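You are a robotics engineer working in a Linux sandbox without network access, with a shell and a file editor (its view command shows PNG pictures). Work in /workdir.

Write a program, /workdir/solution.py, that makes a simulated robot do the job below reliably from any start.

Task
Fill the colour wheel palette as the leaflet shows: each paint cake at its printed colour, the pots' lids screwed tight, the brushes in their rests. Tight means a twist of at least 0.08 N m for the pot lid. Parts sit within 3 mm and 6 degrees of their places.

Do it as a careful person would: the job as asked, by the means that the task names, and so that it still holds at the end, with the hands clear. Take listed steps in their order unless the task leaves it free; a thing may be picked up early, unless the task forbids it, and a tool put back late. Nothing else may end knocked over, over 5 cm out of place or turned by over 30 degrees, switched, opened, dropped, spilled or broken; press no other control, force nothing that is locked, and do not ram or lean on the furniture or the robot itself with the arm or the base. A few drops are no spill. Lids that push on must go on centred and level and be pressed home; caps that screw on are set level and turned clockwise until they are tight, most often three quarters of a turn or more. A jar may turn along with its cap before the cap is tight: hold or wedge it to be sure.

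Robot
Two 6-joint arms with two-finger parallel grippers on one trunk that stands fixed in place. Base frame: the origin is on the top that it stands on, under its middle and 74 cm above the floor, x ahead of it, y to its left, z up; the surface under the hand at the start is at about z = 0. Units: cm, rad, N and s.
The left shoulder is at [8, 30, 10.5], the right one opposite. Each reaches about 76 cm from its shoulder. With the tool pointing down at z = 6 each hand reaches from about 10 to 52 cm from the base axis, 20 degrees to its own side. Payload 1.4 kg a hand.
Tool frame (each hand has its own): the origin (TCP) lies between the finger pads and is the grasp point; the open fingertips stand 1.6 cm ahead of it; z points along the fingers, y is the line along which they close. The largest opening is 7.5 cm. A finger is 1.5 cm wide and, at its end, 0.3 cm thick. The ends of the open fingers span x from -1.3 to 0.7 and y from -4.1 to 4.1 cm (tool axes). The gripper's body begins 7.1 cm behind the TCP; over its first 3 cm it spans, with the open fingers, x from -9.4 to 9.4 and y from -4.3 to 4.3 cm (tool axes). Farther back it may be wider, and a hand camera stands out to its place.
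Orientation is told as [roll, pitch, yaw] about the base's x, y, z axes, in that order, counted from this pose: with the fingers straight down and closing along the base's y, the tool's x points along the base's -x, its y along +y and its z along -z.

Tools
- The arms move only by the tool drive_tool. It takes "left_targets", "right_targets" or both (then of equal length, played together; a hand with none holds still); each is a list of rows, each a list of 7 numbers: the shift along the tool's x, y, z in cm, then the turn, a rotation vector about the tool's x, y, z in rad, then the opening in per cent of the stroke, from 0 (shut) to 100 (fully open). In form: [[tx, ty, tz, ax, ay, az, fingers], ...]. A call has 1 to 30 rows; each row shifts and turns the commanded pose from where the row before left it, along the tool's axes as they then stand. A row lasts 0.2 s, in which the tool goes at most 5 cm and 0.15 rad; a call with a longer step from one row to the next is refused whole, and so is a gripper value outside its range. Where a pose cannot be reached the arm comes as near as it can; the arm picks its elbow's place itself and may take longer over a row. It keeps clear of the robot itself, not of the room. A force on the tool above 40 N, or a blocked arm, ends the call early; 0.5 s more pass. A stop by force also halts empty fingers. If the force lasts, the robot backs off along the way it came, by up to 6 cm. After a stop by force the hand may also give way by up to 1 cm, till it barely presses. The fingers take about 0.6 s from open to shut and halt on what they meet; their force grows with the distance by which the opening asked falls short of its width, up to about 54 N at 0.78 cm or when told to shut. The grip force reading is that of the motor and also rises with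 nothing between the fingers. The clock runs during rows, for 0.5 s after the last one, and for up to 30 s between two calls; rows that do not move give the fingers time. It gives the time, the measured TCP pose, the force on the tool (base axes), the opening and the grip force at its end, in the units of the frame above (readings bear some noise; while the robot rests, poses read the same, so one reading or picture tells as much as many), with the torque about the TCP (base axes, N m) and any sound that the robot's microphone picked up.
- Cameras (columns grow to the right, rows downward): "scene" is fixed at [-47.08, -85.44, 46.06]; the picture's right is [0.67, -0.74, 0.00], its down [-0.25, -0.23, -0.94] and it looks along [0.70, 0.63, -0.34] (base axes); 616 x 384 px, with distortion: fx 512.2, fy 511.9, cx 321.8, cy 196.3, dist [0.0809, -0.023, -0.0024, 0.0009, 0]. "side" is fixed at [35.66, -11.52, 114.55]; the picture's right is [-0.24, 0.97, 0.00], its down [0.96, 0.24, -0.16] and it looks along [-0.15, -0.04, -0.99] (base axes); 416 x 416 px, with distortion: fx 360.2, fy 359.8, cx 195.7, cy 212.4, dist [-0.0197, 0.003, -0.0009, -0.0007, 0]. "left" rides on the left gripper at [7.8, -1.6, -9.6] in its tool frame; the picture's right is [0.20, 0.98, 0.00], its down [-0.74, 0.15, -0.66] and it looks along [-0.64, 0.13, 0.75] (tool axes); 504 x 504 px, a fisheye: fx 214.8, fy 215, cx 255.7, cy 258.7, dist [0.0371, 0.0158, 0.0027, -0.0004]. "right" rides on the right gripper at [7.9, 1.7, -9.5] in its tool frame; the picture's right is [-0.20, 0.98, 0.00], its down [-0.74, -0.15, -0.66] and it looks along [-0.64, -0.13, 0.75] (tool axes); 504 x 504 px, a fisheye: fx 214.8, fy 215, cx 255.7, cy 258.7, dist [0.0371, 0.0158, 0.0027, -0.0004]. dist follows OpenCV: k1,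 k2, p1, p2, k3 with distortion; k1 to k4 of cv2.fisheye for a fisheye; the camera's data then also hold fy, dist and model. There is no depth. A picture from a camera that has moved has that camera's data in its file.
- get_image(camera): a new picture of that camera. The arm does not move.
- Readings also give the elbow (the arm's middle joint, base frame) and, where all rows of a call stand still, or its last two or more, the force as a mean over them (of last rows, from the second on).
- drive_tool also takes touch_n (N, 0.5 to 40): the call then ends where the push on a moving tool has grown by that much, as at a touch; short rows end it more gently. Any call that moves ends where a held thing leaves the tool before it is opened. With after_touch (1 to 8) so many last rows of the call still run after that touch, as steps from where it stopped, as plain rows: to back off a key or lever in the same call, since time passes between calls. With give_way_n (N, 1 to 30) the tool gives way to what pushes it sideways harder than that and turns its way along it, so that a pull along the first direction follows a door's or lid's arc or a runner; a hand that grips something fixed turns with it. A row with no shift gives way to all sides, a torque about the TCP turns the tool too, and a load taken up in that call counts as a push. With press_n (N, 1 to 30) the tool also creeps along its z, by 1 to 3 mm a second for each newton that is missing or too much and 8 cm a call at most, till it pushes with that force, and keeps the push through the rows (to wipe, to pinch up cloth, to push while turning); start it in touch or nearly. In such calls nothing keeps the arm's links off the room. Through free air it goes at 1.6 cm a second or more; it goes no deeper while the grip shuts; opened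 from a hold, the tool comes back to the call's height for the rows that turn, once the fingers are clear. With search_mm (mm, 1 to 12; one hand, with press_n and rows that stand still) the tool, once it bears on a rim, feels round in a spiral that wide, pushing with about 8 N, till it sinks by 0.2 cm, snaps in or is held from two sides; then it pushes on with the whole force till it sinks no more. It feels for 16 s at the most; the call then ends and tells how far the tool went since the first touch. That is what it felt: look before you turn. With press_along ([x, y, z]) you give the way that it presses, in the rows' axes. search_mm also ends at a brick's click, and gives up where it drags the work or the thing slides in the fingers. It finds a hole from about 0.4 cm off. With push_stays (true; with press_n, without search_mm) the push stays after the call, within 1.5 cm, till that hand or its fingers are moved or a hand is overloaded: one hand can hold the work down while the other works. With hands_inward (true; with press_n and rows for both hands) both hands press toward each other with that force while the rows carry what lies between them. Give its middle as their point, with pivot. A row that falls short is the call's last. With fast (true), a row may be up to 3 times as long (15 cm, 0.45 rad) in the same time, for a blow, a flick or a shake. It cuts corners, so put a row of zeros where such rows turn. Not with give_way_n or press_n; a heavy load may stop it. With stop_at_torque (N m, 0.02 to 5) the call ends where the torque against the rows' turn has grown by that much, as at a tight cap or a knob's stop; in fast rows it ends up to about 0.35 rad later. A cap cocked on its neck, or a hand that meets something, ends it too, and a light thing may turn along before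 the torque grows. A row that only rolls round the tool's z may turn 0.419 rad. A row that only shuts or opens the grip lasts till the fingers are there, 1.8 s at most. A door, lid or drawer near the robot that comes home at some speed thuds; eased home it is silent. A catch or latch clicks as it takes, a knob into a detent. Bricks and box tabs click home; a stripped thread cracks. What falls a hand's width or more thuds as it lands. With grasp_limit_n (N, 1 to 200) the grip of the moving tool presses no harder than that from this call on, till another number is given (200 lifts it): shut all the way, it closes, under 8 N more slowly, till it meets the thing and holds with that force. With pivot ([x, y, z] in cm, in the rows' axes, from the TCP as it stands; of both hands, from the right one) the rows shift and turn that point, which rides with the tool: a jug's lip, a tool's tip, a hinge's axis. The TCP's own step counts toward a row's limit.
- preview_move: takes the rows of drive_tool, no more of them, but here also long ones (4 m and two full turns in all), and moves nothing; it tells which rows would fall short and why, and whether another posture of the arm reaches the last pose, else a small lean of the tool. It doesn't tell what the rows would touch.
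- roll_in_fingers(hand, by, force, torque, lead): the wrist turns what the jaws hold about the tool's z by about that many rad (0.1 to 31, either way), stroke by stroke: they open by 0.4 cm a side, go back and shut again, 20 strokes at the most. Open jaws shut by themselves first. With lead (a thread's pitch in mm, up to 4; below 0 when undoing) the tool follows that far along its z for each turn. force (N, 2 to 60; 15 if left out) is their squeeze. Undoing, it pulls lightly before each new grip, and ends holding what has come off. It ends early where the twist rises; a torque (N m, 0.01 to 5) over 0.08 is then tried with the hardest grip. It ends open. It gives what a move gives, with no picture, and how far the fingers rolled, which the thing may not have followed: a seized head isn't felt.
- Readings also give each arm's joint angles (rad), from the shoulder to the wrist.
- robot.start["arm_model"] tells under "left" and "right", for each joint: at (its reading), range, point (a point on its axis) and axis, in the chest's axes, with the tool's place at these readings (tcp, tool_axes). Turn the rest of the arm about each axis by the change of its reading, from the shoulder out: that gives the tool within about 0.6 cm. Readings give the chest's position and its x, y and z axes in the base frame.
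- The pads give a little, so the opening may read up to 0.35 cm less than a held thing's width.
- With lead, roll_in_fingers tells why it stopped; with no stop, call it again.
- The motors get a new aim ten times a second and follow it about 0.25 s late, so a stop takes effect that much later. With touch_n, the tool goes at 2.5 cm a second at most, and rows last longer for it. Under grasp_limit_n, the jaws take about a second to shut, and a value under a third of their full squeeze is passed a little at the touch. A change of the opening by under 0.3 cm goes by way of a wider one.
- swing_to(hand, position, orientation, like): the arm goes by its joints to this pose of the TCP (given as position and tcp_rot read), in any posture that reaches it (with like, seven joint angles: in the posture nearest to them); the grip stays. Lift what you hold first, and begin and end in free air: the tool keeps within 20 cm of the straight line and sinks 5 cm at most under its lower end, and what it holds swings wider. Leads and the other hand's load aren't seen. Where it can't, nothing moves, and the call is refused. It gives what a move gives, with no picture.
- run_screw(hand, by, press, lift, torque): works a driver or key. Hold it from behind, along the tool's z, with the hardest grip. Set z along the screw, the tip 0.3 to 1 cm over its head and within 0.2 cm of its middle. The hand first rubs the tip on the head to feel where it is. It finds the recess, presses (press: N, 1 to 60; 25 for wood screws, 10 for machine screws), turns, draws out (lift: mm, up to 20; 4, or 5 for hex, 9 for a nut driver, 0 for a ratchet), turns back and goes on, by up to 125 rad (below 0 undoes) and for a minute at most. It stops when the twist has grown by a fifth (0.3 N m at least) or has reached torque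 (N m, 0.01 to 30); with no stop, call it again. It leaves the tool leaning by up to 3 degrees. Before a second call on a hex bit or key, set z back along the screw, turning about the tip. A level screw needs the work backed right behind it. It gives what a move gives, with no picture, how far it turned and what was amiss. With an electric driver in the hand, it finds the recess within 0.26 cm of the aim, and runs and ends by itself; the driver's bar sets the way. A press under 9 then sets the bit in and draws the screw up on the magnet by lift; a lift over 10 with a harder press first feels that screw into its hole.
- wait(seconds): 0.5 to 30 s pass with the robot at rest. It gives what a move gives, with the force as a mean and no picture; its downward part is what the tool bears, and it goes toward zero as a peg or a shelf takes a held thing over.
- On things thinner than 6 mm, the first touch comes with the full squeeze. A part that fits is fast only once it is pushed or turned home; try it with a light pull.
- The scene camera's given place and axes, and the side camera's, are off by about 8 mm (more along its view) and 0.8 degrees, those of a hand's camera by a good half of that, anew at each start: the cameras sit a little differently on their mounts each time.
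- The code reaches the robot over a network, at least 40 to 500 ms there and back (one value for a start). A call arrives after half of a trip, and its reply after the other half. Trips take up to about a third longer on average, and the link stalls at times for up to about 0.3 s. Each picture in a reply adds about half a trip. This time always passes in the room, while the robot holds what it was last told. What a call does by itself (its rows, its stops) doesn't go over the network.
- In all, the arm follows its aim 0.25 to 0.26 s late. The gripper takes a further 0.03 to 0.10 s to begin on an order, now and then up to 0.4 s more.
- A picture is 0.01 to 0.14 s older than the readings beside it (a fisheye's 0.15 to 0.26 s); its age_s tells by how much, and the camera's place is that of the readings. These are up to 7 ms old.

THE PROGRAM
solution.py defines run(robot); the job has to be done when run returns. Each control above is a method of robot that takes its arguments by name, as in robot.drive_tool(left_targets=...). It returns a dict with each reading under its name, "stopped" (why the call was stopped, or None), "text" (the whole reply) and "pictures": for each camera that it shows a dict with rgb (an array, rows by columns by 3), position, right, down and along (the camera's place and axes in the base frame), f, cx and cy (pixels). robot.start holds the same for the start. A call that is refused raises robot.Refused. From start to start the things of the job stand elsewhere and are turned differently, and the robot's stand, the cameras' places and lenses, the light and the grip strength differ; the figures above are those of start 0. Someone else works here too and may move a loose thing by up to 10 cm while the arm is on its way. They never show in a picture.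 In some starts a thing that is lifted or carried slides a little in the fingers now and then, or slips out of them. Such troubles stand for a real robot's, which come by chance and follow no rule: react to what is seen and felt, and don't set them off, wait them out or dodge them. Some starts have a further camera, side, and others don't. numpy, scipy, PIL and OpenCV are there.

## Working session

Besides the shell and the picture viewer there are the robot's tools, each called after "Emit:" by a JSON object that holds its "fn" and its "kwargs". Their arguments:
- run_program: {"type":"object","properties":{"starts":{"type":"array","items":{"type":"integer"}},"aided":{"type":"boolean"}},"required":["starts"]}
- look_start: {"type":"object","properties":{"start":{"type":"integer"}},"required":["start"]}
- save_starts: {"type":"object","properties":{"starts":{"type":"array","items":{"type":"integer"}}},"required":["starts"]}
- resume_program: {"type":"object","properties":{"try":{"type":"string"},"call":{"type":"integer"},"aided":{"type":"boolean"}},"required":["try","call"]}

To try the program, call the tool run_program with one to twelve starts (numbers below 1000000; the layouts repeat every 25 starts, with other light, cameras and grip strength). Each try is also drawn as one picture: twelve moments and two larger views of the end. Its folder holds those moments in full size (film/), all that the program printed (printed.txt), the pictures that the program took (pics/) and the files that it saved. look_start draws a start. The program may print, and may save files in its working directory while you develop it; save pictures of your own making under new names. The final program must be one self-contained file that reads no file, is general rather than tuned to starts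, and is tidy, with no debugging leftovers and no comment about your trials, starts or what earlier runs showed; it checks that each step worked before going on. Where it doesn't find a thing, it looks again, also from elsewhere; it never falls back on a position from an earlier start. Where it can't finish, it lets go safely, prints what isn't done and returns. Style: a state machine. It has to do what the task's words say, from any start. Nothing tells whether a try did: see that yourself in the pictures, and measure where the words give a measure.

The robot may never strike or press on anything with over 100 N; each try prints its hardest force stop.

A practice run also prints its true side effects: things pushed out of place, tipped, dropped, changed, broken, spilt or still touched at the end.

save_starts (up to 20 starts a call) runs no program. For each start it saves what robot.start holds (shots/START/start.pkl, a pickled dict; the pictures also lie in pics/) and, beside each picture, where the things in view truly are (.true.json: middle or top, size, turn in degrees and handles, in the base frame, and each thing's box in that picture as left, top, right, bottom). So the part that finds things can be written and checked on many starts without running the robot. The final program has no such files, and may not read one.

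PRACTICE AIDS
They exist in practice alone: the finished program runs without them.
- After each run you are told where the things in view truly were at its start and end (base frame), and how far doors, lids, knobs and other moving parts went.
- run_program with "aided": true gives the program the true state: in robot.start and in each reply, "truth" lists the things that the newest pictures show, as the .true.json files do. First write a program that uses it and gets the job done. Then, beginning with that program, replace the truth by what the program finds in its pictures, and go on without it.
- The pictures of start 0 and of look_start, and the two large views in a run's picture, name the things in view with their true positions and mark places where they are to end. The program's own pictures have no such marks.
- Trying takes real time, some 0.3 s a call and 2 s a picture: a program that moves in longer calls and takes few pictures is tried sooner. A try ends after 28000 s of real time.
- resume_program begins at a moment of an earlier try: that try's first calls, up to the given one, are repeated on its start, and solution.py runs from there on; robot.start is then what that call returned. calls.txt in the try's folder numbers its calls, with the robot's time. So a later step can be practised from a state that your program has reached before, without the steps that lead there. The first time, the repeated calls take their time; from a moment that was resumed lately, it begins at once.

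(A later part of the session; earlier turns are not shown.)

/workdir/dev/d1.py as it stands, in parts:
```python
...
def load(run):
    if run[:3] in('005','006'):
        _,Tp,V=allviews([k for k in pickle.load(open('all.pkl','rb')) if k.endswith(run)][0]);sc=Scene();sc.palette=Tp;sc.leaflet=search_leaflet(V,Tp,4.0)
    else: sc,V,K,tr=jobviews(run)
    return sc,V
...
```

Emit:
{"fn": "run_program", "kwargs": {"starts": [112,113,114,115,116,117,118,121,122,123,124,131], "aided": true}}

```text
start 112: the program ran to its end; ended at 864 s after 536 calls; force stops 0; side effects: none; picture: runs/017_start112/film.png
truly, at the start (base frame, cm): colour wheel palette middle [29.0, -23.0, 1.3], turned -90.0 degrees; yellow paint cake middle [36.0, 10.7, 0.9], turned -84.0 degrees; orange paint cake middle [25.6, -2.5, 0.9], turned -86.0 degrees; red paint cake middle [6.6, -43.9, 0.9], turned -94.0 degrees; pink paint cake middle [29.9, 5.0, 0.9], turned -102.0 degrees; purple paint cake middle [10.0, 17.2, 0.9], turned -134.0 degrees; blue paint cake middle [14.1, 2.1, 0.9], turned 47.0 degrees; teal paint cake middle [17.1, -59.9, 0.9], turned -174.0 degrees; green paint cake middle [10.8, -50.9, 0.9], turned -92.0 degrees; white paint cake middle [32.6, -1.9, 0.9], turned -71.0 degrees; black paint cake middle [22.5, 14.9, 0.9], turned -94.0 degrees; brown paint cake middle [23.5, 5.3, 0.9], turned -98.0 degrees; grey paint cake middle [8.3, -10.7, 0.9], turned -6.0 degrees; mixing dish middle [45.0, 5.9, 1.0], turned -10.0 degrees; water pot middle [24.3, -45.3, 2.5], turned -73.0 degrees; water pot middle [24.4, -53.0, 2.5], turned -83.0 degrees
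truly, at the end (base frame, cm): colour wheel palette middle [29.0, -23.0, 1.3], turned -90.0 degrees; yellow paint cake middle [38.3, -18.0, 2.1], turned -137.0 degrees; orange paint cake middle [36.3, -23.0, 2.1], turned -129.0 degrees; red paint cake middle [31.2, -25.2, 2.1], turned 43.0 degrees; pink paint cake middle [26.1, -23.1, 2.1], turned -149.0 degrees; purple paint cake middle [24.0, -17.9, 2.1], turned -77.0 degrees; blue paint cake middle [26.1, -13.0, 2.1], turned -18.0 degrees; teal paint cake middle [31.2, -10.8, 2.1], turned -97.0 degrees; green paint cake middle [36.3, -13.0, 2.1], turned -18.0 degrees; white paint cake middle [40.0, -9.2, 2.1], turned -147.0 degrees; black paint cake middle [40.0, -26.8, 2.1], turned -106.0 degrees; brown paint cake middle [22.4, -26.8, 2.1], turned -175.0 degrees; grey paint cake middle [22.4, -9.3, 2.1], turned -39.0 degrees; mixing dish middle [31.1, -18.0, 2.2], turned -30.0 degrees; water pot middle [31.2, -34.8, 3.7], turned 0.0 degrees; water pot middle [39.0, -34.8, 3.7], turned 90.0 degrees
brush: no hand can take it to its place
brush: no hand can take it to its place
brush: no hand can take it to its place
not done: brush
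real 1591 cpu 90 calls 536 pics 113

start 113: the program crashed; ended at 881 s after 530 calls; force stops 0; side effects: none; picture: runs/017_start113/film.png
truly, at the start (base frame, cm): colour wheel palette middle [34.0, -18.0, 1.3], turned -90.0 degrees; yellow paint cake middle [35.4, 11.8, 0.9], turned -97.0 degrees; orange paint cake middle [28.6, 3.3, 0.9], turned -85.0 degrees; red paint cake middle [15.9, -40.1, 0.9], turned 12.0 degrees; pink paint cake middle [22.1, 15.5, 0.9], turned 128.0 degrees; purple paint cake middle [15.6, 9.9, 0.9], turned 122.0 degrees; blue paint cake middle [22.5, 8.0, 0.9], turned 138.0 degrees; teal paint cake middle [18.5, -46.7, 0.9], turned -123.0 degrees; green paint cake middle [28.6, -60.8, 0.9], turned 15.0 degrees; white paint cake middle [38.3, 4.5, 0.9], turned -50.0 degrees; black paint cake middle [40.5, 20.9, 0.9], turned -91.0 degrees; brown paint cake middle [29.7, 15.3, 0.9], turned -104.0 degrees; grey paint cake middle [13.0, -6.6, 0.9], turned 177.0 degrees; mixing dish middle [42.8, 12.9, 1.0], turned 49.0 degrees; water pot middle [31.3, -43.5, 2.5], turned -97.0 degrees; water pot middle [33.3, -50.6, 2.5], turned -97.0 degrees
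truly, at the end (base frame, cm): colour wheel palette middle [34.0, -18.0, 1.3], turned -90.0 degrees; yellow paint cake middle [39.0, -6.9, 3.5], turned -113.0 degrees; orange paint cake middle [41.2, -18.1, 2.1], turned -124.0 degrees; red paint cake middle [32.7, -22.1, 2.1], turned 12.0 degrees; pink paint cake middle [31.1, -18.1, 2.1], turned 92.0 degrees; purple paint cake middle [29.0, -13.0, 2.1], turned 59.0 degrees; blue paint cake middle [31.1, -8.0, 2.1], turned 87.0 degrees; teal paint cake middle [14.1, -17.1, 0.9], turned -139.0 degrees; green paint cake middle [41.3, -8.0, 2.1], turned 32.0 degrees; white paint cake middle [45.0, -4.2, 2.1], turned -135.0 degrees; black paint cake middle [44.9, -21.8, 2.1], turned -123.0 degrees; brown paint cake middle [27.4, -22.2, 3.0], turned 171.0 degrees; grey paint cake middle [27.4, -4.3, 2.1], turned 122.0 degrees; mixing dish middle [38.5, 1.9, 1.0], turned 33.0 degrees; water pot middle [36.8, -29.4, 4.7], turned -86.0 degrees; water pot middle [44.1, -29.7, 3.7], turned 90.0 degrees
brush: no hand can take it to its place
brush: no hand can take it to its place
brush: no hand can take it to its place
brush: no hand can take it to its place
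brush: no hand can take it to its place
brush: no hand can take it to its place
looking round: no clear way for the arm
not done: red, yellow, teal, purple, brown, white, dish, sponge, brush, brush, pot, lid, lid
Traceback (most recent call last):
  File "solution.py", line 2270, in run
    _pk.dump(robot.log,open('log.pkl','wb'))
    ~~~~~~~~^^^^^^^^^^^^^^^^^^^^^^^^^^^^^^^^
AttributeError: Can't get local object '_prepare.<locals>.dropping.<locals>.dr'

start 114: the program ran to its end; ended at 1009 s after 589 calls; force stops 0; side effects: none; picture: runs/017_start114/film.png
truly, at the start (base frame, cm): colour wheel palette middle [34.0, -8.0, 1.3], turned -90.0 degrees; yellow paint cake middle [41.6, 19.1, 0.9], turned -57.0 degrees; orange paint cake middle [25.9, 13.9, 0.9], turned -34.0 degrees; red paint cake middle [11.2, -19.2, 0.9], turned -119.0 degrees; pink paint cake middle [40.3, 25.7, 0.9], turned -155.0 degrees; purple paint cake middle [14.6, 26.2, 0.9], turned -102.0 degrees; blue paint cake middle [20.8, 24.6, 0.9], turned -120.0 degrees; teal paint cake middle [15.8, -41.6, 0.9], turned -126.0 degrees; green paint cake middle [22.9, -51.2, 0.9], turned -32.0 degrees; white paint cake middle [35.0, 18.6, 0.9], turned -82.0 degrees; black paint cake middle [45.8, 33.2, 0.9], turned -99.0 degrees; brown paint cake middle [26.7, 21.0, 0.9], turned -91.0 degrees; grey paint cake middle [16.1, 13.7, 0.9], turned 174.0 degrees; mixing dish middle [4.4, 14.8, 1.0], turned -173.0 degrees; water pot middle [25.3, -32.1, 2.5], turned -23.0 degrees; water pot middle [27.4, -39.2, 2.5], turned -86.0 degrees
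truly, at the end (base frame, cm): colour wheel palette middle [34.0, -8.0, 1.3], turned -90.0 degrees; yellow paint cake middle [43.4, -3.1, 2.1], turned -93.0 degrees; orange paint cake middle [41.3, -8.1, 2.1], turned -63.0 degrees; red paint cake middle [36.2, -10.2, 2.1], turned 174.0 degrees; pink paint cake middle [31.1, -8.1, 2.1], turned 165.0 degrees; purple paint cake middle [29.0, -3.0, 2.1], turned 158.0 degrees; blue paint cake middle [31.1, 2.1, 2.1], turned -171.0 degrees; teal paint cake middle [36.2, 4.2, 2.1], turned 103.0 degrees; green paint cake middle [41.3, 2.1, 2.1], turned 16.0 degrees; white paint cake middle [44.9, 5.8, 2.1], turned -123.0 degrees; black paint cake middle [45.0, -11.8, 2.1], turned -151.0 degrees; brown paint cake middle [27.4, -11.8, 2.1], turned -123.0 degrees; grey paint cake middle [27.4, 5.8, 2.1], turned -168.0 degrees; mixing dish middle [36.1, -3.0, 2.2], turned -168.0 degrees; water pot middle [36.2, -19.8, 3.7], turned -1.0 degrees; water pot middle [44.0, -19.8, 3.7], turned 89.0 degrees
the palette is filled
real 1711 cpu 108 calls 589 pics 123

start 115: the program crashed; ended at 1107 s after 728 calls; force stops 0; side effects: none; picture: runs/017_start115/film.png
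truly, at the start (base frame, cm): colour wheel palette middle [28.5, -23.0, 1.3], turned -89.0 degrees; yellow paint cake middle [39.5, 2.2, 0.9], turned -156.0 degrees; orange paint cake middle [21.7, 0.2, 0.9], turned -73.0 degrees; red paint cake middle [6.3, -41.9, 0.9], turned 5.0 degrees; pink paint cake middle [29.5, 13.1, 0.9], turned -34.0 degrees; purple paint cake middle [4.0, 11.3, 0.9], turned 23.0 degrees; blue paint cake middle [16.3, 11.3, 0.9], turned -73.0 degrees; teal paint cake middle [-2.1, -36.4, 0.9], turned 76.0 degrees; green paint cake middle [6.3, -56.8, 0.9], turned 83.0 degrees; white paint cake middle [27.6, -2.0, 0.9], turned -88.0 degrees; black paint cake middle [46.8, 16.7, 0.9], turned -118.0 degrees; brown paint cake middle [23.1, 6.5, 0.9], turned -92.0 degrees; grey paint cake middle [9.8, -8.9, 0.9], turned -39.0 degrees; mixing dish middle [23.3, 20.3, 1.0], turned 91.0 degrees; water pot middle [23.6, -48.8, 2.5], turned 27.0 degrees; water pot middle [16.1, -56.7, 2.5], turned -23.0 degrees
truly, at the end (base frame, cm): colour wheel palette middle [28.5, -23.0, 1.3], turned -89.0 degrees; yellow paint cake middle [37.8, -17.9, 2.1], turned -142.0 degrees; orange paint cake middle [35.8, -23.0, 2.1], turned -94.0 degrees; red paint cake middle [6.3, -41.9, 0.9], turned 5.0 degrees; pink paint cake middle [33.4, -1.4, 0.9], turned -4.0 degrees; purple paint cake middle [1.6, 9.6, 1.8], turned -11.0 degrees; blue paint cake middle [21.6, -0.1, 0.9], turned -93.0 degrees; teal paint cake middle [30.5, -10.8, 2.1], turned -84.0 degrees; green paint cake middle [35.0, -60.5, 0.9], turned -130.0 degrees; white paint cake middle [39.3, -9.2, 2.1], turned -147.0 degrees; black paint cake middle [40.8, -1.6, 0.9], turned 102.0 degrees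; brown paint cake middle [21.9, -26.8, 2.1], turned 163.0 degrees; grey paint cake middle [21.7, -9.3, 2.1], turned -65.0 degrees; mixing dish middle [35.0, -14.9, 3.5], turned 48.0 degrees; water pot middle [38.7, -34.7, 3.7], turned -179.0 degrees; water pot middle [30.8, -34.8, 3.7], turned 91.0 degrees
red: no hand can take it to its place
red: no hand can take it to its place
red: no hand can take it to its place
teal: it does not come to rest over its place
teal: it does not come to rest over its place
teal: it does not come to rest over its place
teal: it does not come to rest over its place
purple: the right arm fell short: out of reach
purple: the fingers did not get hold of it
purple: the fingers did not get hold of it
purple: the fingers did not get hold of it
purple: it is no longer where it was seen
not done: pink, red, orange, green, blue, purple, grey, black, dish, sponge, brush, brush, lid, lid
Traceback (most recent call last):
  File "solution.py", line 2270, in run
    _pk.dump(robot.log,open('log.pkl','wb'))
    ~~~~~~~~^^^^^^^^^^^^^^^^^^^^^^^^^^^^^^^^
AttributeError: Can't get local object '_prepare.<locals>.dropping.<locals>.dr'

start 116: the program ran to its end; ended at 1089 s after 605 calls; force stops 0; side effects: none; picture: runs/017_start116/film.png
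truly, at the start (base frame, cm): colour wheel palette middle [29.0, -23.6, 1.3], turned -90.0 degrees; yellow paint cake middle [34.5, 4.8, 0.9], turned -107.0 degrees; orange paint cake middle [23.9, -3.0, 0.9], turned -102.0 degrees; red paint cake middle [10.8, -45.5, 0.9], turned 71.0 degrees; pink paint cake middle [32.0, 24.9, 0.9], turned 146.0 degrees; purple paint cake middle [11.5, 21.8, 0.9], turned 3.0 degrees; blue paint cake middle [9.3, 2.5, 0.9], turned -47.0 degrees; teal paint cake middle [2.4, -42.7, 0.9], turned 43.0 degrees; green paint cake middle [3.8, -56.3, 0.9], turned -29.0 degrees; white paint cake middle [32.5, -1.6, 0.9], turned -139.0 degrees; black paint cake middle [27.4, 16.4, 0.9], turned 124.0 degrees; brown paint cake middle [25.0, 2.9, 0.9], turned 175.0 degrees; grey paint cake middle [11.0, -11.0, 0.9], turned -84.0 degrees; mixing dish middle [43.1, 10.0, 1.0], turned -124.0 degrees; water pot middle [26.7, -46.0, 2.5], turned -71.0 degrees; water pot middle [19.6, -68.8, 2.5], turned -105.0 degrees
truly, at the end (base frame, cm): colour wheel palette middle [29.0, -23.6, 1.3], turned -90.0 degrees; yellow paint cake middle [38.3, -18.5, 2.1], turned 169.0 degrees; orange paint cake middle [36.2, -23.6, 2.1], turned -152.0 degrees; red paint cake middle [31.2, -25.8, 2.1], turned -154.0 degrees; pink paint cake middle [26.1, -23.7, 2.1], turned 96.0 degrees; purple paint cake middle [23.9, -18.7, 2.1], turned -51.0 degrees; blue paint cake middle [26.1, -13.6, 2.1], turned -4.0 degrees; teal paint cake middle [31.1, -11.5, 2.1], turned -152.0 degrees; green paint cake middle [36.2, -13.4, 2.1], turned 41.0 degrees; white paint cake middle [39.9, -9.7, 2.1], turned 145.0 degrees; black paint cake middle [40.0, -27.3, 2.1],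 turned 124.0 degrees; brown paint cake middle [22.4, -27.5, 2.1], turned 86.0 degrees; grey paint cake middle [22.2, -9.9, 2.1], turned -98.0 degrees; mixing dish middle [31.1, -18.6, 2.2], turned -152.0 degrees; water pot middle [39.1, -35.4, 3.7], turned -1.0 degrees; water pot middle [19.6, -68.8, 2.5], turned -105.0 degrees
brush: it is no longer where it was seen
not done: pot, lid
real 1810 cpu 154 calls 605 pics 142

start 117: the program ran to its end; ended at 1162 s after 622 calls; force stops 0; side effects: none; picture: runs/017_start117/film.png
truly, at the start (base frame, cm): colour wheel palette middle [27.7, -25.6, 1.3], turned -95.0 degrees; yellow paint cake middle [37.9, 9.0, 0.9], turned -40.0 degrees; orange paint cake middle [23.0, 0.3, 0.9], turned -17.0 degrees; red paint cake middle [5.0, -47.4, 0.9], turned -109.0 degrees; pink paint cake middle [28.5, 23.9, 0.9], turned -136.0 degrees; purple paint cake middle [7.4, 8.6, 0.9], turned -66.0 degrees; blue paint cake middle [10.4, 1.9, 0.9], turned -73.0 degrees; teal paint cake middle [8.6, -60.8, 0.9], turned -63.0 degrees; green paint cake middle [14.4, -71.7, 0.9], turned 43.0 degrees; white paint cake middle [39.7, -1.6, 0.9], turned -11.0 degrees; black paint cake middle [46.0, 9.4, 0.9], turned 52.0 degrees; brown paint cake middle [27.9, 11.4, 0.9], turned -104.0 degrees; grey paint cake middle [16.5, -2.5, 0.9], turned -84.0 degrees; mixing dish middle [0.0, -12.6, 1.0], turned 174.0 degrees; water pot middle [22.9, -48.6, 2.5], turned -71.0 degrees; water pot middle [22.1, -58.5, 2.5], turned -77.0 degrees
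truly, at the end (base frame, cm): colour wheel palette middle [27.7, -25.6, 1.3], turned -95.0 degrees; yellow paint cake middle [37.4, -21.3, 2.1], turned -98.0 degrees; orange paint cake middle [34.9, -26.2, 2.1], turned -69.0 degrees; red paint cake middle [29.6, -27.9, 2.1], turned 42.0 degrees; pink paint cake middle [24.8, -25.4, 2.1], turned 126.0 degrees; purple paint cake middle [23.2, -20.2, 2.1], turned -66.0 degrees; blue paint cake middle [25.7, -15.3, 2.1], turned -34.0 degrees; teal paint cake middle [30.8, -13.6, 2.1], turned 14.0 degrees; green paint cake middle [35.7, -16.1, 2.1], turned 98.0 degrees; white paint cake middle [39.8, -12.8, 2.1], turned -102.0 degrees; black paint cake middle [38.3, -30.2, 2.1], turned 18.0 degrees; brown paint cake middle [20.8, -28.8, 2.1], turned 157.0 degrees; grey paint cake middle [22.2, -11.3, 2.1], turned -140.0 degrees; mixing dish middle [30.2, -20.8, 2.2], turned -13.0 degrees; water pot middle [28.9, -37.5, 3.7], turned -6.0 degrees; water pot middle [36.7, -38.1, 3.7], turned 84.0 degrees
sponge: it is no longer where it was seen
looking round: no clear way for the arm
the palette is filled
real 1896 cpu 145 calls 622 pics 136

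start 118: the program ran to its end; ended at 816 s after 552 calls; force stops 0; side effects: none; picture: runs/017_start118/film.png
truly, at the start (base frame, cm): colour wheel palette middle [34.9, -8.6, 1.3], turned -89.0 degrees; yellow paint cake middle [41.9, 17.9, 0.9], turned -70.0 degrees; orange paint cake middle [16.4, 3.0, 0.9], turned -76.0 degrees; red paint cake middle [11.7, -17.8, 0.9], turned -84.0 degrees; pink paint cake middle [36.0, 35.3, 0.9], turned -122.0 degrees; purple paint cake middle [22.9, 24.0, 0.9], turned 78.0 degrees; blue paint cake middle [14.4, 21.7, 0.9], turned -104.0 degrees; teal paint cake middle [16.8, -30.0, 0.9], turned 168.0 degrees; green paint cake middle [14.6, -47.3, 0.9], turned 60.0 degrees; white paint cake middle [35.6, 14.0, 0.9], turned -74.0 degrees; black paint cake middle [50.6, 23.2, 0.9], turned -128.0 degrees; brown paint cake middle [29.4, 22.6, 0.9], turned -57.0 degrees; grey paint cake middle [27.8, 14.6, 0.9], turned -31.0 degrees; mixing dish middle [46.0, 30.5, 1.0], turned -87.0 degrees; water pot middle [29.9, -32.6, 2.5], turned -66.0 degrees; water pot middle [30.0, -40.1, 2.5], turned -99.0 degrees
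truly, at the end (base frame, cm): colour wheel palette middle [34.9, -8.6, 1.3], turned -89.0 degrees; yellow paint cake middle [44.2, -3.5, 2.1], turned -105.0 degrees; orange paint cake middle [42.2, -8.6, 2.1], turned -101.0 degrees; red paint cake middle [37.1, -10.8, 2.1], turned -149.0 degrees; pink paint cake middle [32.0, -8.7, 2.1], turned 176.0 degrees; purple paint cake middle [29.8, -3.7, 2.1], turned 16.0 degrees; blue paint cake middle [31.9, 1.4, 2.1], turned 118.0 degrees; teal paint cake middle [36.9, 3.6, 2.1], turned -3.0 degrees; green paint cake middle [42.0, 1.6, 2.1], turned -162.0 degrees; white paint cake middle [45.8, 5.4, 2.1], turned -100.0 degrees; black paint cake middle [45.9, -12.2, 2.1], turned -171.0 degrees; brown paint cake middle [28.4, -12.5, 2.1], turned -85.0 degrees; grey paint cake middle [28.1, 5.1, 2.1], turned -2.0 degrees; mixing dish middle [37.0, -3.6, 2.2], turned -129.0 degrees; water pot middle [45.1, -20.3, 3.7], turned -1.0 degrees; water pot middle [37.3, -20.4, 3.7], turned -91.0 degrees
brush: no hand can take it to its place
brush: no hand can take it to its place
brush: no hand can take it to its place
brush: no hand can take it to its place
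brush: no hand can take it to its place
brush: no hand can take it to its place
not done: brush, brush
real 1525 cpu 95 calls 552 pics 117

start 121: the program ran to its end; ended at 853 s after 553 calls; force stops 0; side effects: none; picture: runs/017_start121/film.png
truly, at the start (base frame, cm): colour wheel palette middle [29.0, -23.0, 1.3], turned -90.0 degrees; yellow paint cake middle [29.8, 10.7, 0.9], turned -63.0 degrees; orange paint cake middle [22.8, -0.2, 0.9], turned 50.0 degrees; red paint cake middle [16.3, -49.2, 0.9], turned 98.0 degrees; pink paint cake middle [19.3, 20.6, 0.9], turned -153.0 degrees; purple paint cake middle [15.6, 14.1, 0.9], turned 23.0 degrees; blue paint cake middle [16.4, 7.1, 0.9], turned -96.0 degrees; teal paint cake middle [9.1, -41.8, 0.9], turned 79.0 degrees; green paint cake middle [12.5, -56.3, 0.9], turned -126.0 degrees; white paint cake middle [30.1, 1.5, 0.9], turned 82.0 degrees; black paint cake middle [29.3, 20.2, 0.9], turned 126.0 degrees; brown paint cake middle [23.7, 7.0, 0.9], turned -74.0 degrees; grey paint cake middle [11.7, -1.9, 0.9], turned -43.0 degrees; mixing dish middle [43.8, 7.9, 1.0], turned 118.0 degrees; water pot middle [24.1, -44.3, 2.5], turned 164.0 degrees; water pot middle [24.6, -63.4, 2.5], turned -95.0 degrees
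truly, at the end (base frame, cm): colour wheel palette middle [29.0, -23.0, 1.3], turned -90.0 degrees; yellow paint cake middle [38.4, -18.0, 2.1], turned -128.0 degrees; orange paint cake middle [36.2, -23.1, 2.1], turned 7.0 degrees; red paint cake middle [31.1, -25.2, 2.1], turned -151.0 degrees; pink paint cake middle [26.1, -23.1, 2.1], turned 129.0 degrees; purple paint cake middle [23.9, -18.0, 2.1], turned -25.0 degrees; blue paint cake middle [26.1, -12.9, 2.1], turned -161.0 degrees; teal paint cake middle [31.2, -10.8, 2.1], turned -72.0 degrees; green paint cake middle [36.3, -13.0, 2.1], turned -65.0 degrees; white paint cake middle [40.0, -9.2, 2.1], turned -10.0 degrees; black paint cake middle [40.0, -26.8, 2.1], turned 75.0 degrees; brown paint cake middle [22.4, -26.9, 2.1], turned -156.0 degrees; grey paint cake middle [22.3, -9.2, 2.1], turned -84.0 degrees; mixing dish middle [31.2, -18.0, 2.2], turned 88.0 degrees; water pot middle [39.0, -34.8, 3.7], turned -91.0 degrees; water pot middle [31.2, -34.8, 3.7], turned -1.0 degrees
teal: the right arm fell short: out of reach
the palette is filled
real 1581 cpu 85 calls 553 pics 116

start 122: the program crashed; ended at 950 s after 522 calls; force stops 0; side effects: none; picture: runs/017_start122/film.png
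truly, at the start (base frame, cm): colour wheel palette middle [32.7, -19.4, 1.3], turned -88.0 degrees; yellow paint cake middle [45.5, 15.1, 0.9], turned -10.0 degrees; orange paint cake middle [27.9, 1.6, 0.9], turned 30.0 degrees; red paint cake middle [22.7, -42.1, 0.9], turned 149.0 degrees; pink paint cake middle [28.1, 20.4, 0.9], turned -85.0 degrees; purple paint cake middle [15.0, 23.3, 0.9], turned 85.0 degrees; blue paint cake middle [21.4, 13.6, 0.9], turned -99.0 degrees; teal paint cake middle [6.1, -42.4, 0.9], turned -147.0 degrees; green paint cake middle [33.1, -65.6, 0.9], turned -84.0 degrees; white paint cake middle [40.8, 7.3, 0.9], turned 130.0 degrees; black paint cake middle [37.4, 15.1, 0.9], turned -99.0 degrees; brown paint cake middle [34.1, 4.5, 0.9], turned -176.0 degrees; grey paint cake middle [28.9, 10.6, 0.9], turned -11.0 degrees; mixing dish middle [40.0, 27.6, 1.0], turned -171.0 degrees; water pot middle [30.7, -45.1, 2.5], turned -86.0 degrees; water pot middle [22.1, -53.4, 2.5], turned 164.0 degrees
truly, at the end (base frame, cm): colour wheel palette middle [32.7, -19.4, 1.3], turned -88.0 degrees; yellow paint cake middle [49.8, -4.7, 2.0], turned -109.0 degrees; orange paint cake middle [40.0, -19.3, 2.1], turned 28.0 degrees; red paint cake middle [28.4, -31.9, 2.5], turned -168.0 degrees; pink paint cake middle [29.8, -19.6, 2.1], turned -124.0 degrees; purple paint cake middle [31.4, 3.6, 1.8], turned 59.0 degrees; blue paint cake middle [29.4, -9.4, 2.1], turned -175.0 degrees; teal paint cake middle [32.8, -24.9, 2.1], turned 89.0 degrees; green paint cake middle [39.6, -9.1, 2.1], turned -40.0 degrees; white paint cake middle [43.2, -5.3, 2.1], turned 48.0 degrees; black paint cake middle [43.8, -22.9, 2.1], turned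 -140.0 degrees; brown paint cake middle [48.9, -17.1, 0.9], turned -18.0 degrees; grey paint cake middle [25.6, -5.9, 2.1], turned 25.0 degrees; mixing dish middle [33.0, -10.5, 3.5], turned 128.0 degrees; water pot middle [43.1, -30.9, 3.7], turned 2.0 degrees; water pot middle [35.3, -31.9, 4.3], turned -178.0 degrees
not done: red, yellow, teal, purple, brown, white, dish, sponge, brush, brush, pot, lid, lid
Traceback (most recent call last):
  File "solution.py", line 2270, in run
    _pk.dump(robot.log,open('log.pkl','wb'))
    ~~~~~~~~^^^^^^^^^^^^^^^^^^^^^^^^^^^^^^^^
AttributeError: Can't get local object '_prepare.<locals>.dropping.<locals>.dr'

start 123: the program ran to its end; ended at 1283 s after 736 calls; force stops 0; side effects: none; picture: runs/017_start123/film.png
truly, at the start (base frame, cm): colour wheel palette middle [35.7, -8.8, 1.3], turned -91.0 degrees; yellow paint cake middle [39.3, 21.4, 0.9], turned -69.0 degrees; orange paint cake middle [23.5, 13.7, 0.9], turned -111.0 degrees; red paint cake middle [21.7, -34.1, 0.9], turned -64.0 degrees; pink paint cake middle [28.1, 37.8, 0.9], turned -73.0 degrees; purple paint cake middle [14.8, 40.0, 0.9], turned -175.0 degrees; blue paint cake middle [17.4, 21.1, 0.9], turned 167.0 degrees; teal paint cake middle [26.2, -43.4, 0.9], turned 36.0 degrees; green paint cake middle [20.8, -58.6, 0.9], turned 37.0 degrees; white paint cake middle [29.8, 14.4, 0.9], turned -69.0 degrees; black paint cake middle [42.4, 32.7, 0.9], turned -142.0 degrees; brown paint cake middle [30.1, 23.3, 0.9], turned 175.0 degrees; grey paint cake middle [13.6, 3.0, 0.9], turned -65.0 degrees; mixing dish middle [49.2, 18.4, 1.0], turned -173.0 degrees; water pot middle [27.9, -29.7, 2.5], turned -90.0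 degrees; water pot middle [32.8, -56.8, 2.5], turned 67.0 degrees
truly, at the end (base frame, cm): colour wheel palette middle [35.7, -8.8, 1.3], turned -91.0 degrees; yellow paint cake middle [45.1, -4.0, 2.1], turned -128.0 degrees; orange paint cake middle [6.5, 1.2, 1.8], turned -145.0 degrees; red paint cake middle [37.8, -11.0, 2.1], turned 33.0 degrees; pink paint cake middle [32.8, -8.8, 2.1], turned -156.0 degrees; purple paint cake middle [30.7, -3.8, 2.1], turned 57.0 degrees; blue paint cake middle [32.9, 1.4, 2.1], turned 145.0 degrees; teal paint cake middle [38.0, 3.4, 2.1], turned 69.0 degrees; green paint cake middle [43.1, 1.1, 2.1], turned 98.0 degrees; white paint cake middle [46.8, 4.8, 2.1], turned -105.0 degrees; black paint cake middle [46.6, -12.8, 2.1], turned 155.0 degrees; brown paint cake middle [29.0, -12.5, 2.1], turned 133.0 degrees; grey paint cake middle [29.3, 5.1, 2.1], turned -17.0 degrees; mixing dish middle [37.9, -3.9, 2.2], turned 157.0 degrees; water pot middle [37.7, -20.7, 3.7], turned -92.0 degrees; water pot middle [45.5, -20.8, 3.7], turned 178.0 degrees
looking round: no clear way for the arm
looking round: no clear way for the arm
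looking round: no clear way for the arm
orange: the right arm fell short: stopped in row 8 (right hand): the held thing left the tool; the commanded pose is now the measured one
not done: orange
real 2161 cpu 199 calls 736 pics 163

start 124: the program crashed; ended at 968 s after 581 calls; force stops 0; side effects: none; picture: runs/017_start124/film.png
truly, at the start (base frame, cm): colour wheel palette middle [34.0, -18.0, 1.3], turned -90.0 degrees; yellow paint cake middle [36.8, 16.9, 0.9], turned -27.0 degrees; orange paint cake middle [28.2, 4.8, 0.9], turned -89.0 degrees; red paint cake middle [15.9, -46.5, 0.9], turned 136.0 degrees; pink paint cake middle [28.0, 24.5, 0.9], turned -19.0 degrees; purple paint cake middle [17.0, 9.2, 0.9], turned 97.0 degrees; blue paint cake middle [14.4, 1.3, 0.9], turned -119.0 degrees; teal paint cake middle [17.4, -39.8, 0.9], turned -90.0 degrees; green paint cake middle [24.9, -55.0, 0.9], turned 126.0 degrees; white paint cake middle [34.8, 10.1, 0.9], turned -26.0 degrees; black paint cake middle [50.5, 13.2, 0.9], turned 123.0 degrees; brown paint cake middle [35.2, 3.8, 0.9], turned -112.0 degrees; grey paint cake middle [22.3, 2.9, 0.9], turned -72.0 degrees; mixing dish middle [44.1, 4.3, 1.0], turned 32.0 degrees; water pot middle [26.5, -41.4, 2.5], turned 17.0 degrees; water pot middle [32.2, -58.3, 2.5], turned 39.0 degrees
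truly, at the end (base frame, cm): colour wheel palette middle [34.0, -18.0, 1.3], turned -90.0 degrees; yellow paint cake middle [43.5, -13.0, 2.1], turned 3.0 degrees; orange paint cake middle [41.2, -18.0, 2.1], turned -138.0 degrees; red paint cake middle [30.1, -39.7, 0.9], turned 44.0 degrees; pink paint cake middle [31.1, -18.1, 2.1], turned -87.0 degrees; purple paint cake middle [29.0, -13.1, 2.1], turned 44.0 degrees; blue paint cake middle [31.0, -7.9, 2.1], turned 169.0 degrees; teal paint cake middle [19.1, -16.3, 1.8], turned -135.0 degrees; green paint cake middle [41.2, -7.9, 2.1], turned 145.0 degrees; white paint cake middle [43.7, -3.1, 2.8], turned -113.0 degrees; black paint cake middle [45.1, -21.8, 2.1], turned 93.0 degrees; brown paint cake middle [17.3, -28.0, 1.8], turned 80.0 degrees; grey paint cake middle [28.3, 4.9, 0.9], turned -78.0 degrees; mixing dish middle [39.4, 0.6, 1.7], turned 33.0 degrees; water pot middle [38.5, -39.7, 2.5], turned -11.0 degrees; water pot middle [44.0, -29.7, 3.7], turned -180.0 degrees
grey: it is no longer where it was seen
grey: no hand can take it to its place
grey: no hand can take it to its place
grey: no hand can take it to its place
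brush: no hand can take it to its place
brush: no hand can take it to its place
brush: no hand can take it to its place
lid: it is no longer where it was seen
not done: red, yellow, teal, purple, grey, brown, white, dish, sponge, brush, brush, pot, lid, lid
Traceback (most recent call last):
  File "solution.py", line 2270, in run
    _pk.dump(robot.log,open('log.pkl','wb'))
    ~~~~~~~~^^^^^^^^^^^^^^^^^^^^^^^^^^^^^^^^
AttributeError: Can't get local object '_prepare.<locals>.dropping.<locals>.dr'

start 131: the program ran to its end; ended at 1700 s after 1079 calls; force stops 1, the hardest at 40 N; side effects: cloth tray was pushed out of place; picture: runs/017_start131/film.png
truly, at the start (base frame, cm): colour wheel palette middle [31.7, -24.6, 1.3], turned -91.0 degrees; yellow paint cake middle [45.0, 0.6, 0.9], turned -94.0 degrees; orange paint cake middle [26.5, -1.5, 0.9], turned 53.0 degrees; red paint cake middle [23.7, -49.1, 0.9], turned -155.0 degrees; pink paint cake middle [29.0, 12.1, 0.9], turned -93.0 degrees; purple paint cake middle [22.6, 13.8, 0.9], turned 141.0 degrees; blue paint cake middle [23.0, 5.6, 0.9], turned -81.0 degrees; teal paint cake middle [7.9, -54.1, 0.9], turned -172.0 degrees; green paint cake middle [15.5, -55.4, 0.9], turned -33.0 degrees; white paint cake middle [36.5, -1.6, 0.9], turned 150.0 degrees; black paint cake middle [49.2, 7.3, 0.9], turned -175.0 degrees; brown paint cake middle [37.6, 9.4, 0.9], turned -61.0 degrees; grey paint cake middle [4.8, -13.8, 0.9], turned -58.0 degrees; mixing dish middle [35.6, 17.5, 1.0], turned 4.0 degrees; water pot middle [31.1, -46.0, 2.5], turned -70.0 degrees; water pot middle [27.3, -56.4, 2.5], turned 146.0 degrees
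truly, at the end (base frame, cm): colour wheel palette middle [31.7, -24.5, 1.3], turned -91.0 degrees; yellow paint cake middle [41.2, -19.6, 2.1], turned 179.0 degrees; orange paint cake middle [38.9, -24.7, 2.1], turned 36.0 degrees; red paint cake middle [33.8, -26.7, 2.1], turned -72.0 degrees; pink paint cake middle [28.8, -24.6, 2.1], turned -148.0 degrees; purple paint cake middle [26.8, -19.5, 2.1], turned 77.0 degrees; blue paint cake middle [28.9, -14.4, 2.1], turned -134.0 degrees; teal paint cake middle [34.0, -12.4, 2.1], turned -82.0 degrees; green paint cake middle [39.1, -14.5, 2.1], turned 2.0 degrees; white paint cake middle [42.8, -10.8, 2.1], turned 120.0 degrees; black paint cake middle [42.6, -28.5, 2.1], turned 151.0 degrees; brown paint cake middle [25.0, -28.2, 2.1], turned -134.0 degrees; grey paint cake middle [25.3, -10.6, 2.1], turned -86.0 degrees; mixing dish middle [33.9, -19.5, 2.2], turned -49.0 degrees; water pot middle [33.7, -36.4, 3.7], turned -1.0 degrees; water pot middle [36.8, -31.6, 3.7], turned -101.0 degrees
brush: it is no longer where it was seen
lid: it has come off the pot
lid: it does not come to rest over its place
lid: it does not come to rest over its place
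lid: it does not come to rest over its place
lid: it does not come to rest over its place
lid: the palette is not to be made out
lid: it is no longer where it was seen
lid: it is no longer where it was seen
lid: it is no longer where it was seen
lid: the fingers did not get hold of it
lid: no hand can take it to its place
not done: lid, lid
real 3108 cpu 315 calls 1079 pics 261
```

```bash
cd /workdir && cat dev/sh.py && for r in 112 118 116 117 ; do echo == $r; grep -n '!!' runs/017_start$r/trace.txt | head -12; done; ls -la runs/017_start113 | head -12; head -c 600 runs/017_start113/calls.txt; cat runs/017_start113/pics/010*.json | head -c 900
```

```text
import re,sys
def show(r,a,b,step=4,skip=('settle','choose_part','carry','align','search','recover')):
    k=0
    for l in open('/workdir/runs/%s/trace.txt'%r):
        n=int(l.split()[0])
        if not a<=n<=b or any(w in l for w in skip): continue
        if 'tot' in l:
            k+=1
            M=float(re.search(r'M \[.*?, .*?, (.*?)\]',l)[1])
            if k%step and not(.13<abs(M)<.4): continue
            l=re.sub(r'lag \[.*?\]','',l)
        if 'palette' in l and l.count('[')>1: l=re.sub(r'palette \[.*?\]','pal',l)
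        print(re.sub(r' +',' ',l.rstrip())[:130])
if __name__=='__main__': show(sys.argv[1],*map(int,sys.argv[2:]))
== 112
322:370 560    !! Setback('no hand can take it to its place')
325:371 562    !! Setback('no hand can take it to its place')
328:372 563    !! Setback('no hand can take it to its place')
== 118
325:385 535    !! Setback('no hand can take it to its place')
328:386 537    !! Setback('no hand can take it to its place')
331:387 538    !! Setback('no hand can take it to its place')
334:388 540    !! Setback('no hand can take it to its place')
337:389 541    !! Setback('no hand can take it to its place')
340:390 542    !! Setback('no hand can take it to its place')
== 116
350:426 756    !! Setback('it is no longer where it was seen')
== 117
278:325 566    !! Setback('it is no longer where it was seen')
354:416 749    !! Setback('no clear way for the arm')
total 2076
drwxr-xr-x  4 agent agent    4096 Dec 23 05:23 .
drwxr-xr-x 58 agent agent    4096 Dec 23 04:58 ..
-rw-r--r--  1 agent agent   12107 Jan  1  1970 calls.txt
drwxr-xr-x  2 agent agent    4096 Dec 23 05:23 film
-rw-r--r--  1 agent agent 1220158 Jan  1  1970 film.png
-rw-r--r--  1 agent agent  721238 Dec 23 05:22 log.pkl
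drwxr-xr-x  2 agent agent   12288 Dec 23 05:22 pics
-rw-r--r--  1 agent agent     835 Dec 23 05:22 printed.txt
-rw-r--r--  1 agent agent  114186 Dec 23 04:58 solution.py
-rw-r--r--  1 agent agent   17698 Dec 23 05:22 trace.txt
1 0.8 s swing_to
2 0.9 s preview_move
3 5.1 s drive_tool
4 5.2 s get_image
5 5.8 s preview_move
6 8.0 s drive_tool
7 8.1 s get_image
8 8.3 s preview_move
9 12.7 s drive_tool
10 12.8 s get_image
11 13.3 s preview_move
12 16.7 s drive_tool
13 16.8 s get_image
14 17.1 s preview_move
15 19.9 s drive_tool
16 20.0 s get_image
17 20.3 s preview_move
18 23.9 s drive_tool
19 24.0 s get_image
20 27.9 s preview_move
21 31.3 s drive_tool
22 32.1 s swing_to
23 32.2 s preview_move
24 35.4 s drive_tool
25 35.5 s get_image
26 36.1 s preview_move
27 39.9 s drive_tool
28 40.0 s get_image
29 40.4 s preview_movecat: 'runs/017_start113/pics/010*.json': No such file or directory
```

View /workdir/runs/017_start131/film.png

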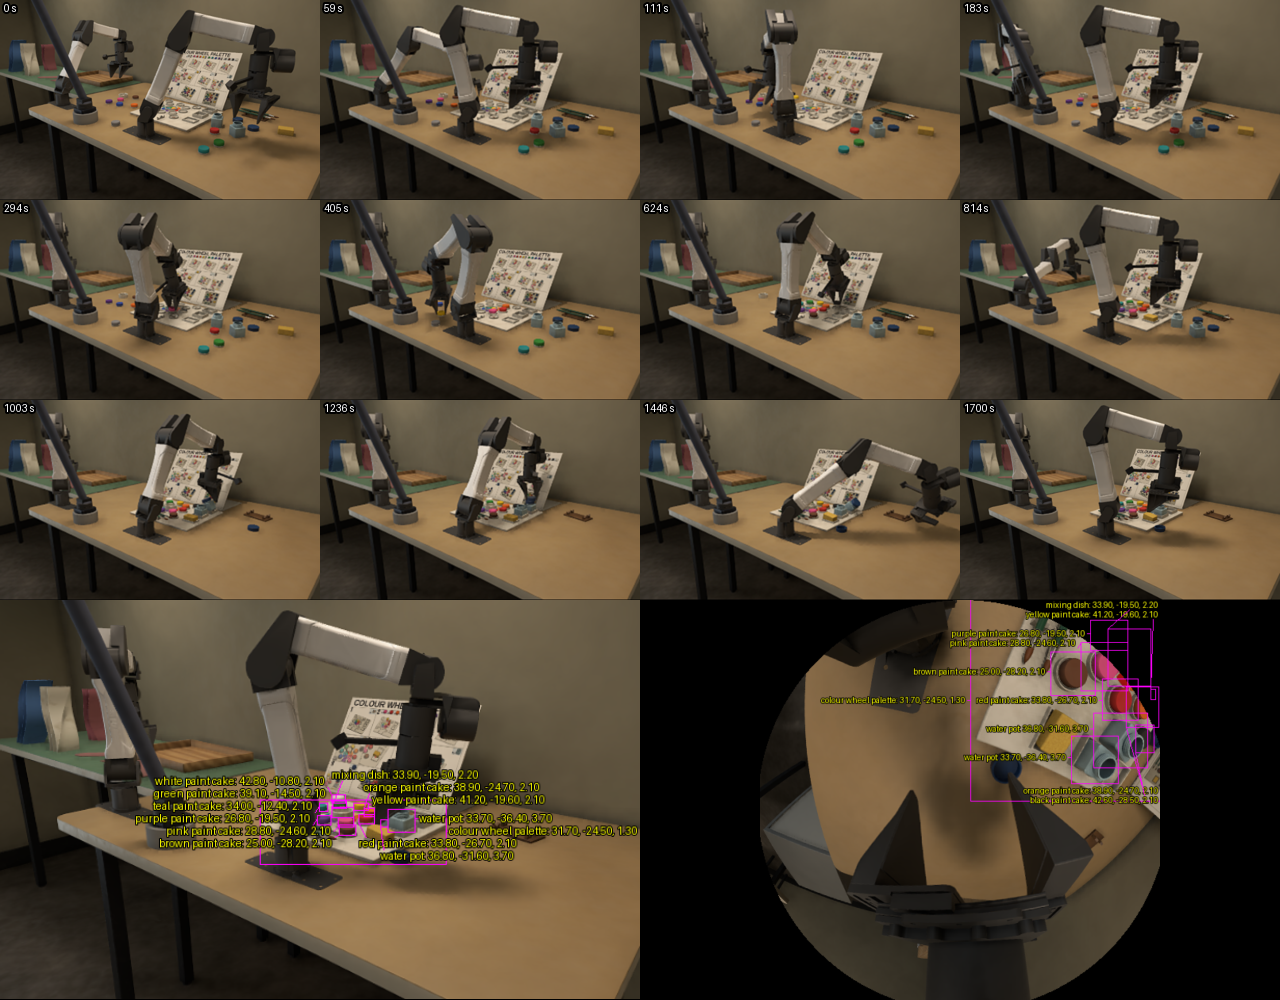

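```bash
cd /workdir/dev && grep -n -E 'plan (sponge|brush|pot|lid)|!!' ../runs/017_start131/trace.txt | cut -c1-140; python - <<'E'
import pickle
L=pickle.load(open('/workdir/runs/017_start131/log.pkl','rb'))
for n,kw,r in L:
    if r and r.get('stopped'): print(r['n'],r['stopped'][:150])
E
```

```text
376:447 686    plan sponge right final True cost 3.8 pitch 20 [ 40.405 -69.24    1.075]
397:468 712    plan brush right final True cost 2.8 pitch -10 [ 53.294 -54.29    1.5  ]
418:490 744    plan brush left final False cost 8.3 pitch 30 [57.787 40.548  1.5  ]
420:495 754    !! Setback('it is no longer where it was seen')
447:534 831    plan brush right final True cost 4.3 pitch -10 [ 49.819 -53.426   1.5  ]
468:560 868    plan pot right final True cost 1.8 pitch 10 [ 27.25  -56.601   1.8  ]
492:589 909    plan pot right final True cost 1.6 pitch 10 [ 30.838 -46.04    1.8  ]
519:621 952    plan lid right final True cost 4.0 pitch 10 [ 41.047 -50.032   0.75 ]
536:650 1003    !! Setback('it has come off the pot')
563:687 1080    plan lid right final True cost 4.3 pitch 10 [ 36.5   -58.713   0.75 ]
594:738 1140    !! Setback('it does not come to rest over its place')
606:748 1155    plan lid right final True cost 4.2 pitch 0 [ 15.703 -46.186   0.75 ]
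642:801 1215    !! Setback('it does not come to rest over its place')
671:844 1262    !! Setback('it does not come to rest over its place')
700:887 1310    !! Setback('it does not come to rest over its place')
707:894 1321    plan lid right final True cost 4.8 pitch -10 [ 13.342 -44.806   0.75 ]
716:907 1341    !! Setback('the palette is not to be made out')
730:920 1370    plan lid right final True cost 5.0 pitch -10 [ 24.251 -46.609   0.75 ]
732:923 1373    !! Setback('it is no longer where it was seen')
759:960 1454    plan lid right final True cost 6.0 pitch 20 [ 46.269 -25.554   0.75 ]
762:963 1460    plan lid right final True cost 6.4 pitch 20 [ 47.723 -26.026   0.75 ]
764:966 1463    !! Setback('it is no longer where it was seen')
791:1003 1544    plan lid right final True cost 5.2 pitch -10 [ 22.189 -44.045   0.75 ]
794:1006 1551    plan lid right final True cost 5.1 pitch 10 [ 23.323 -45.209   0.75 ]
796:1009 1556    !! Setback('it is no longer where it was seen')
823:1048 1644    plan lid right final True cost 7.1 pitch 20 [ 46.325 -25.682   0.75 ]
827:1059 1671    !! Setback('the fingers did not get hold of it')
830:1060 1672    plan lid right final True cost 7.6 pitch 30 [ 46.479 -25.387   0.75 ]
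833:1064 1676    !! Setback('no hand can take it to its place')
1058 stopped in row 1 (right hand): the force on the tool passed its limit at 40 N (the readings are from after the stop); the commanded pose is now the me
```

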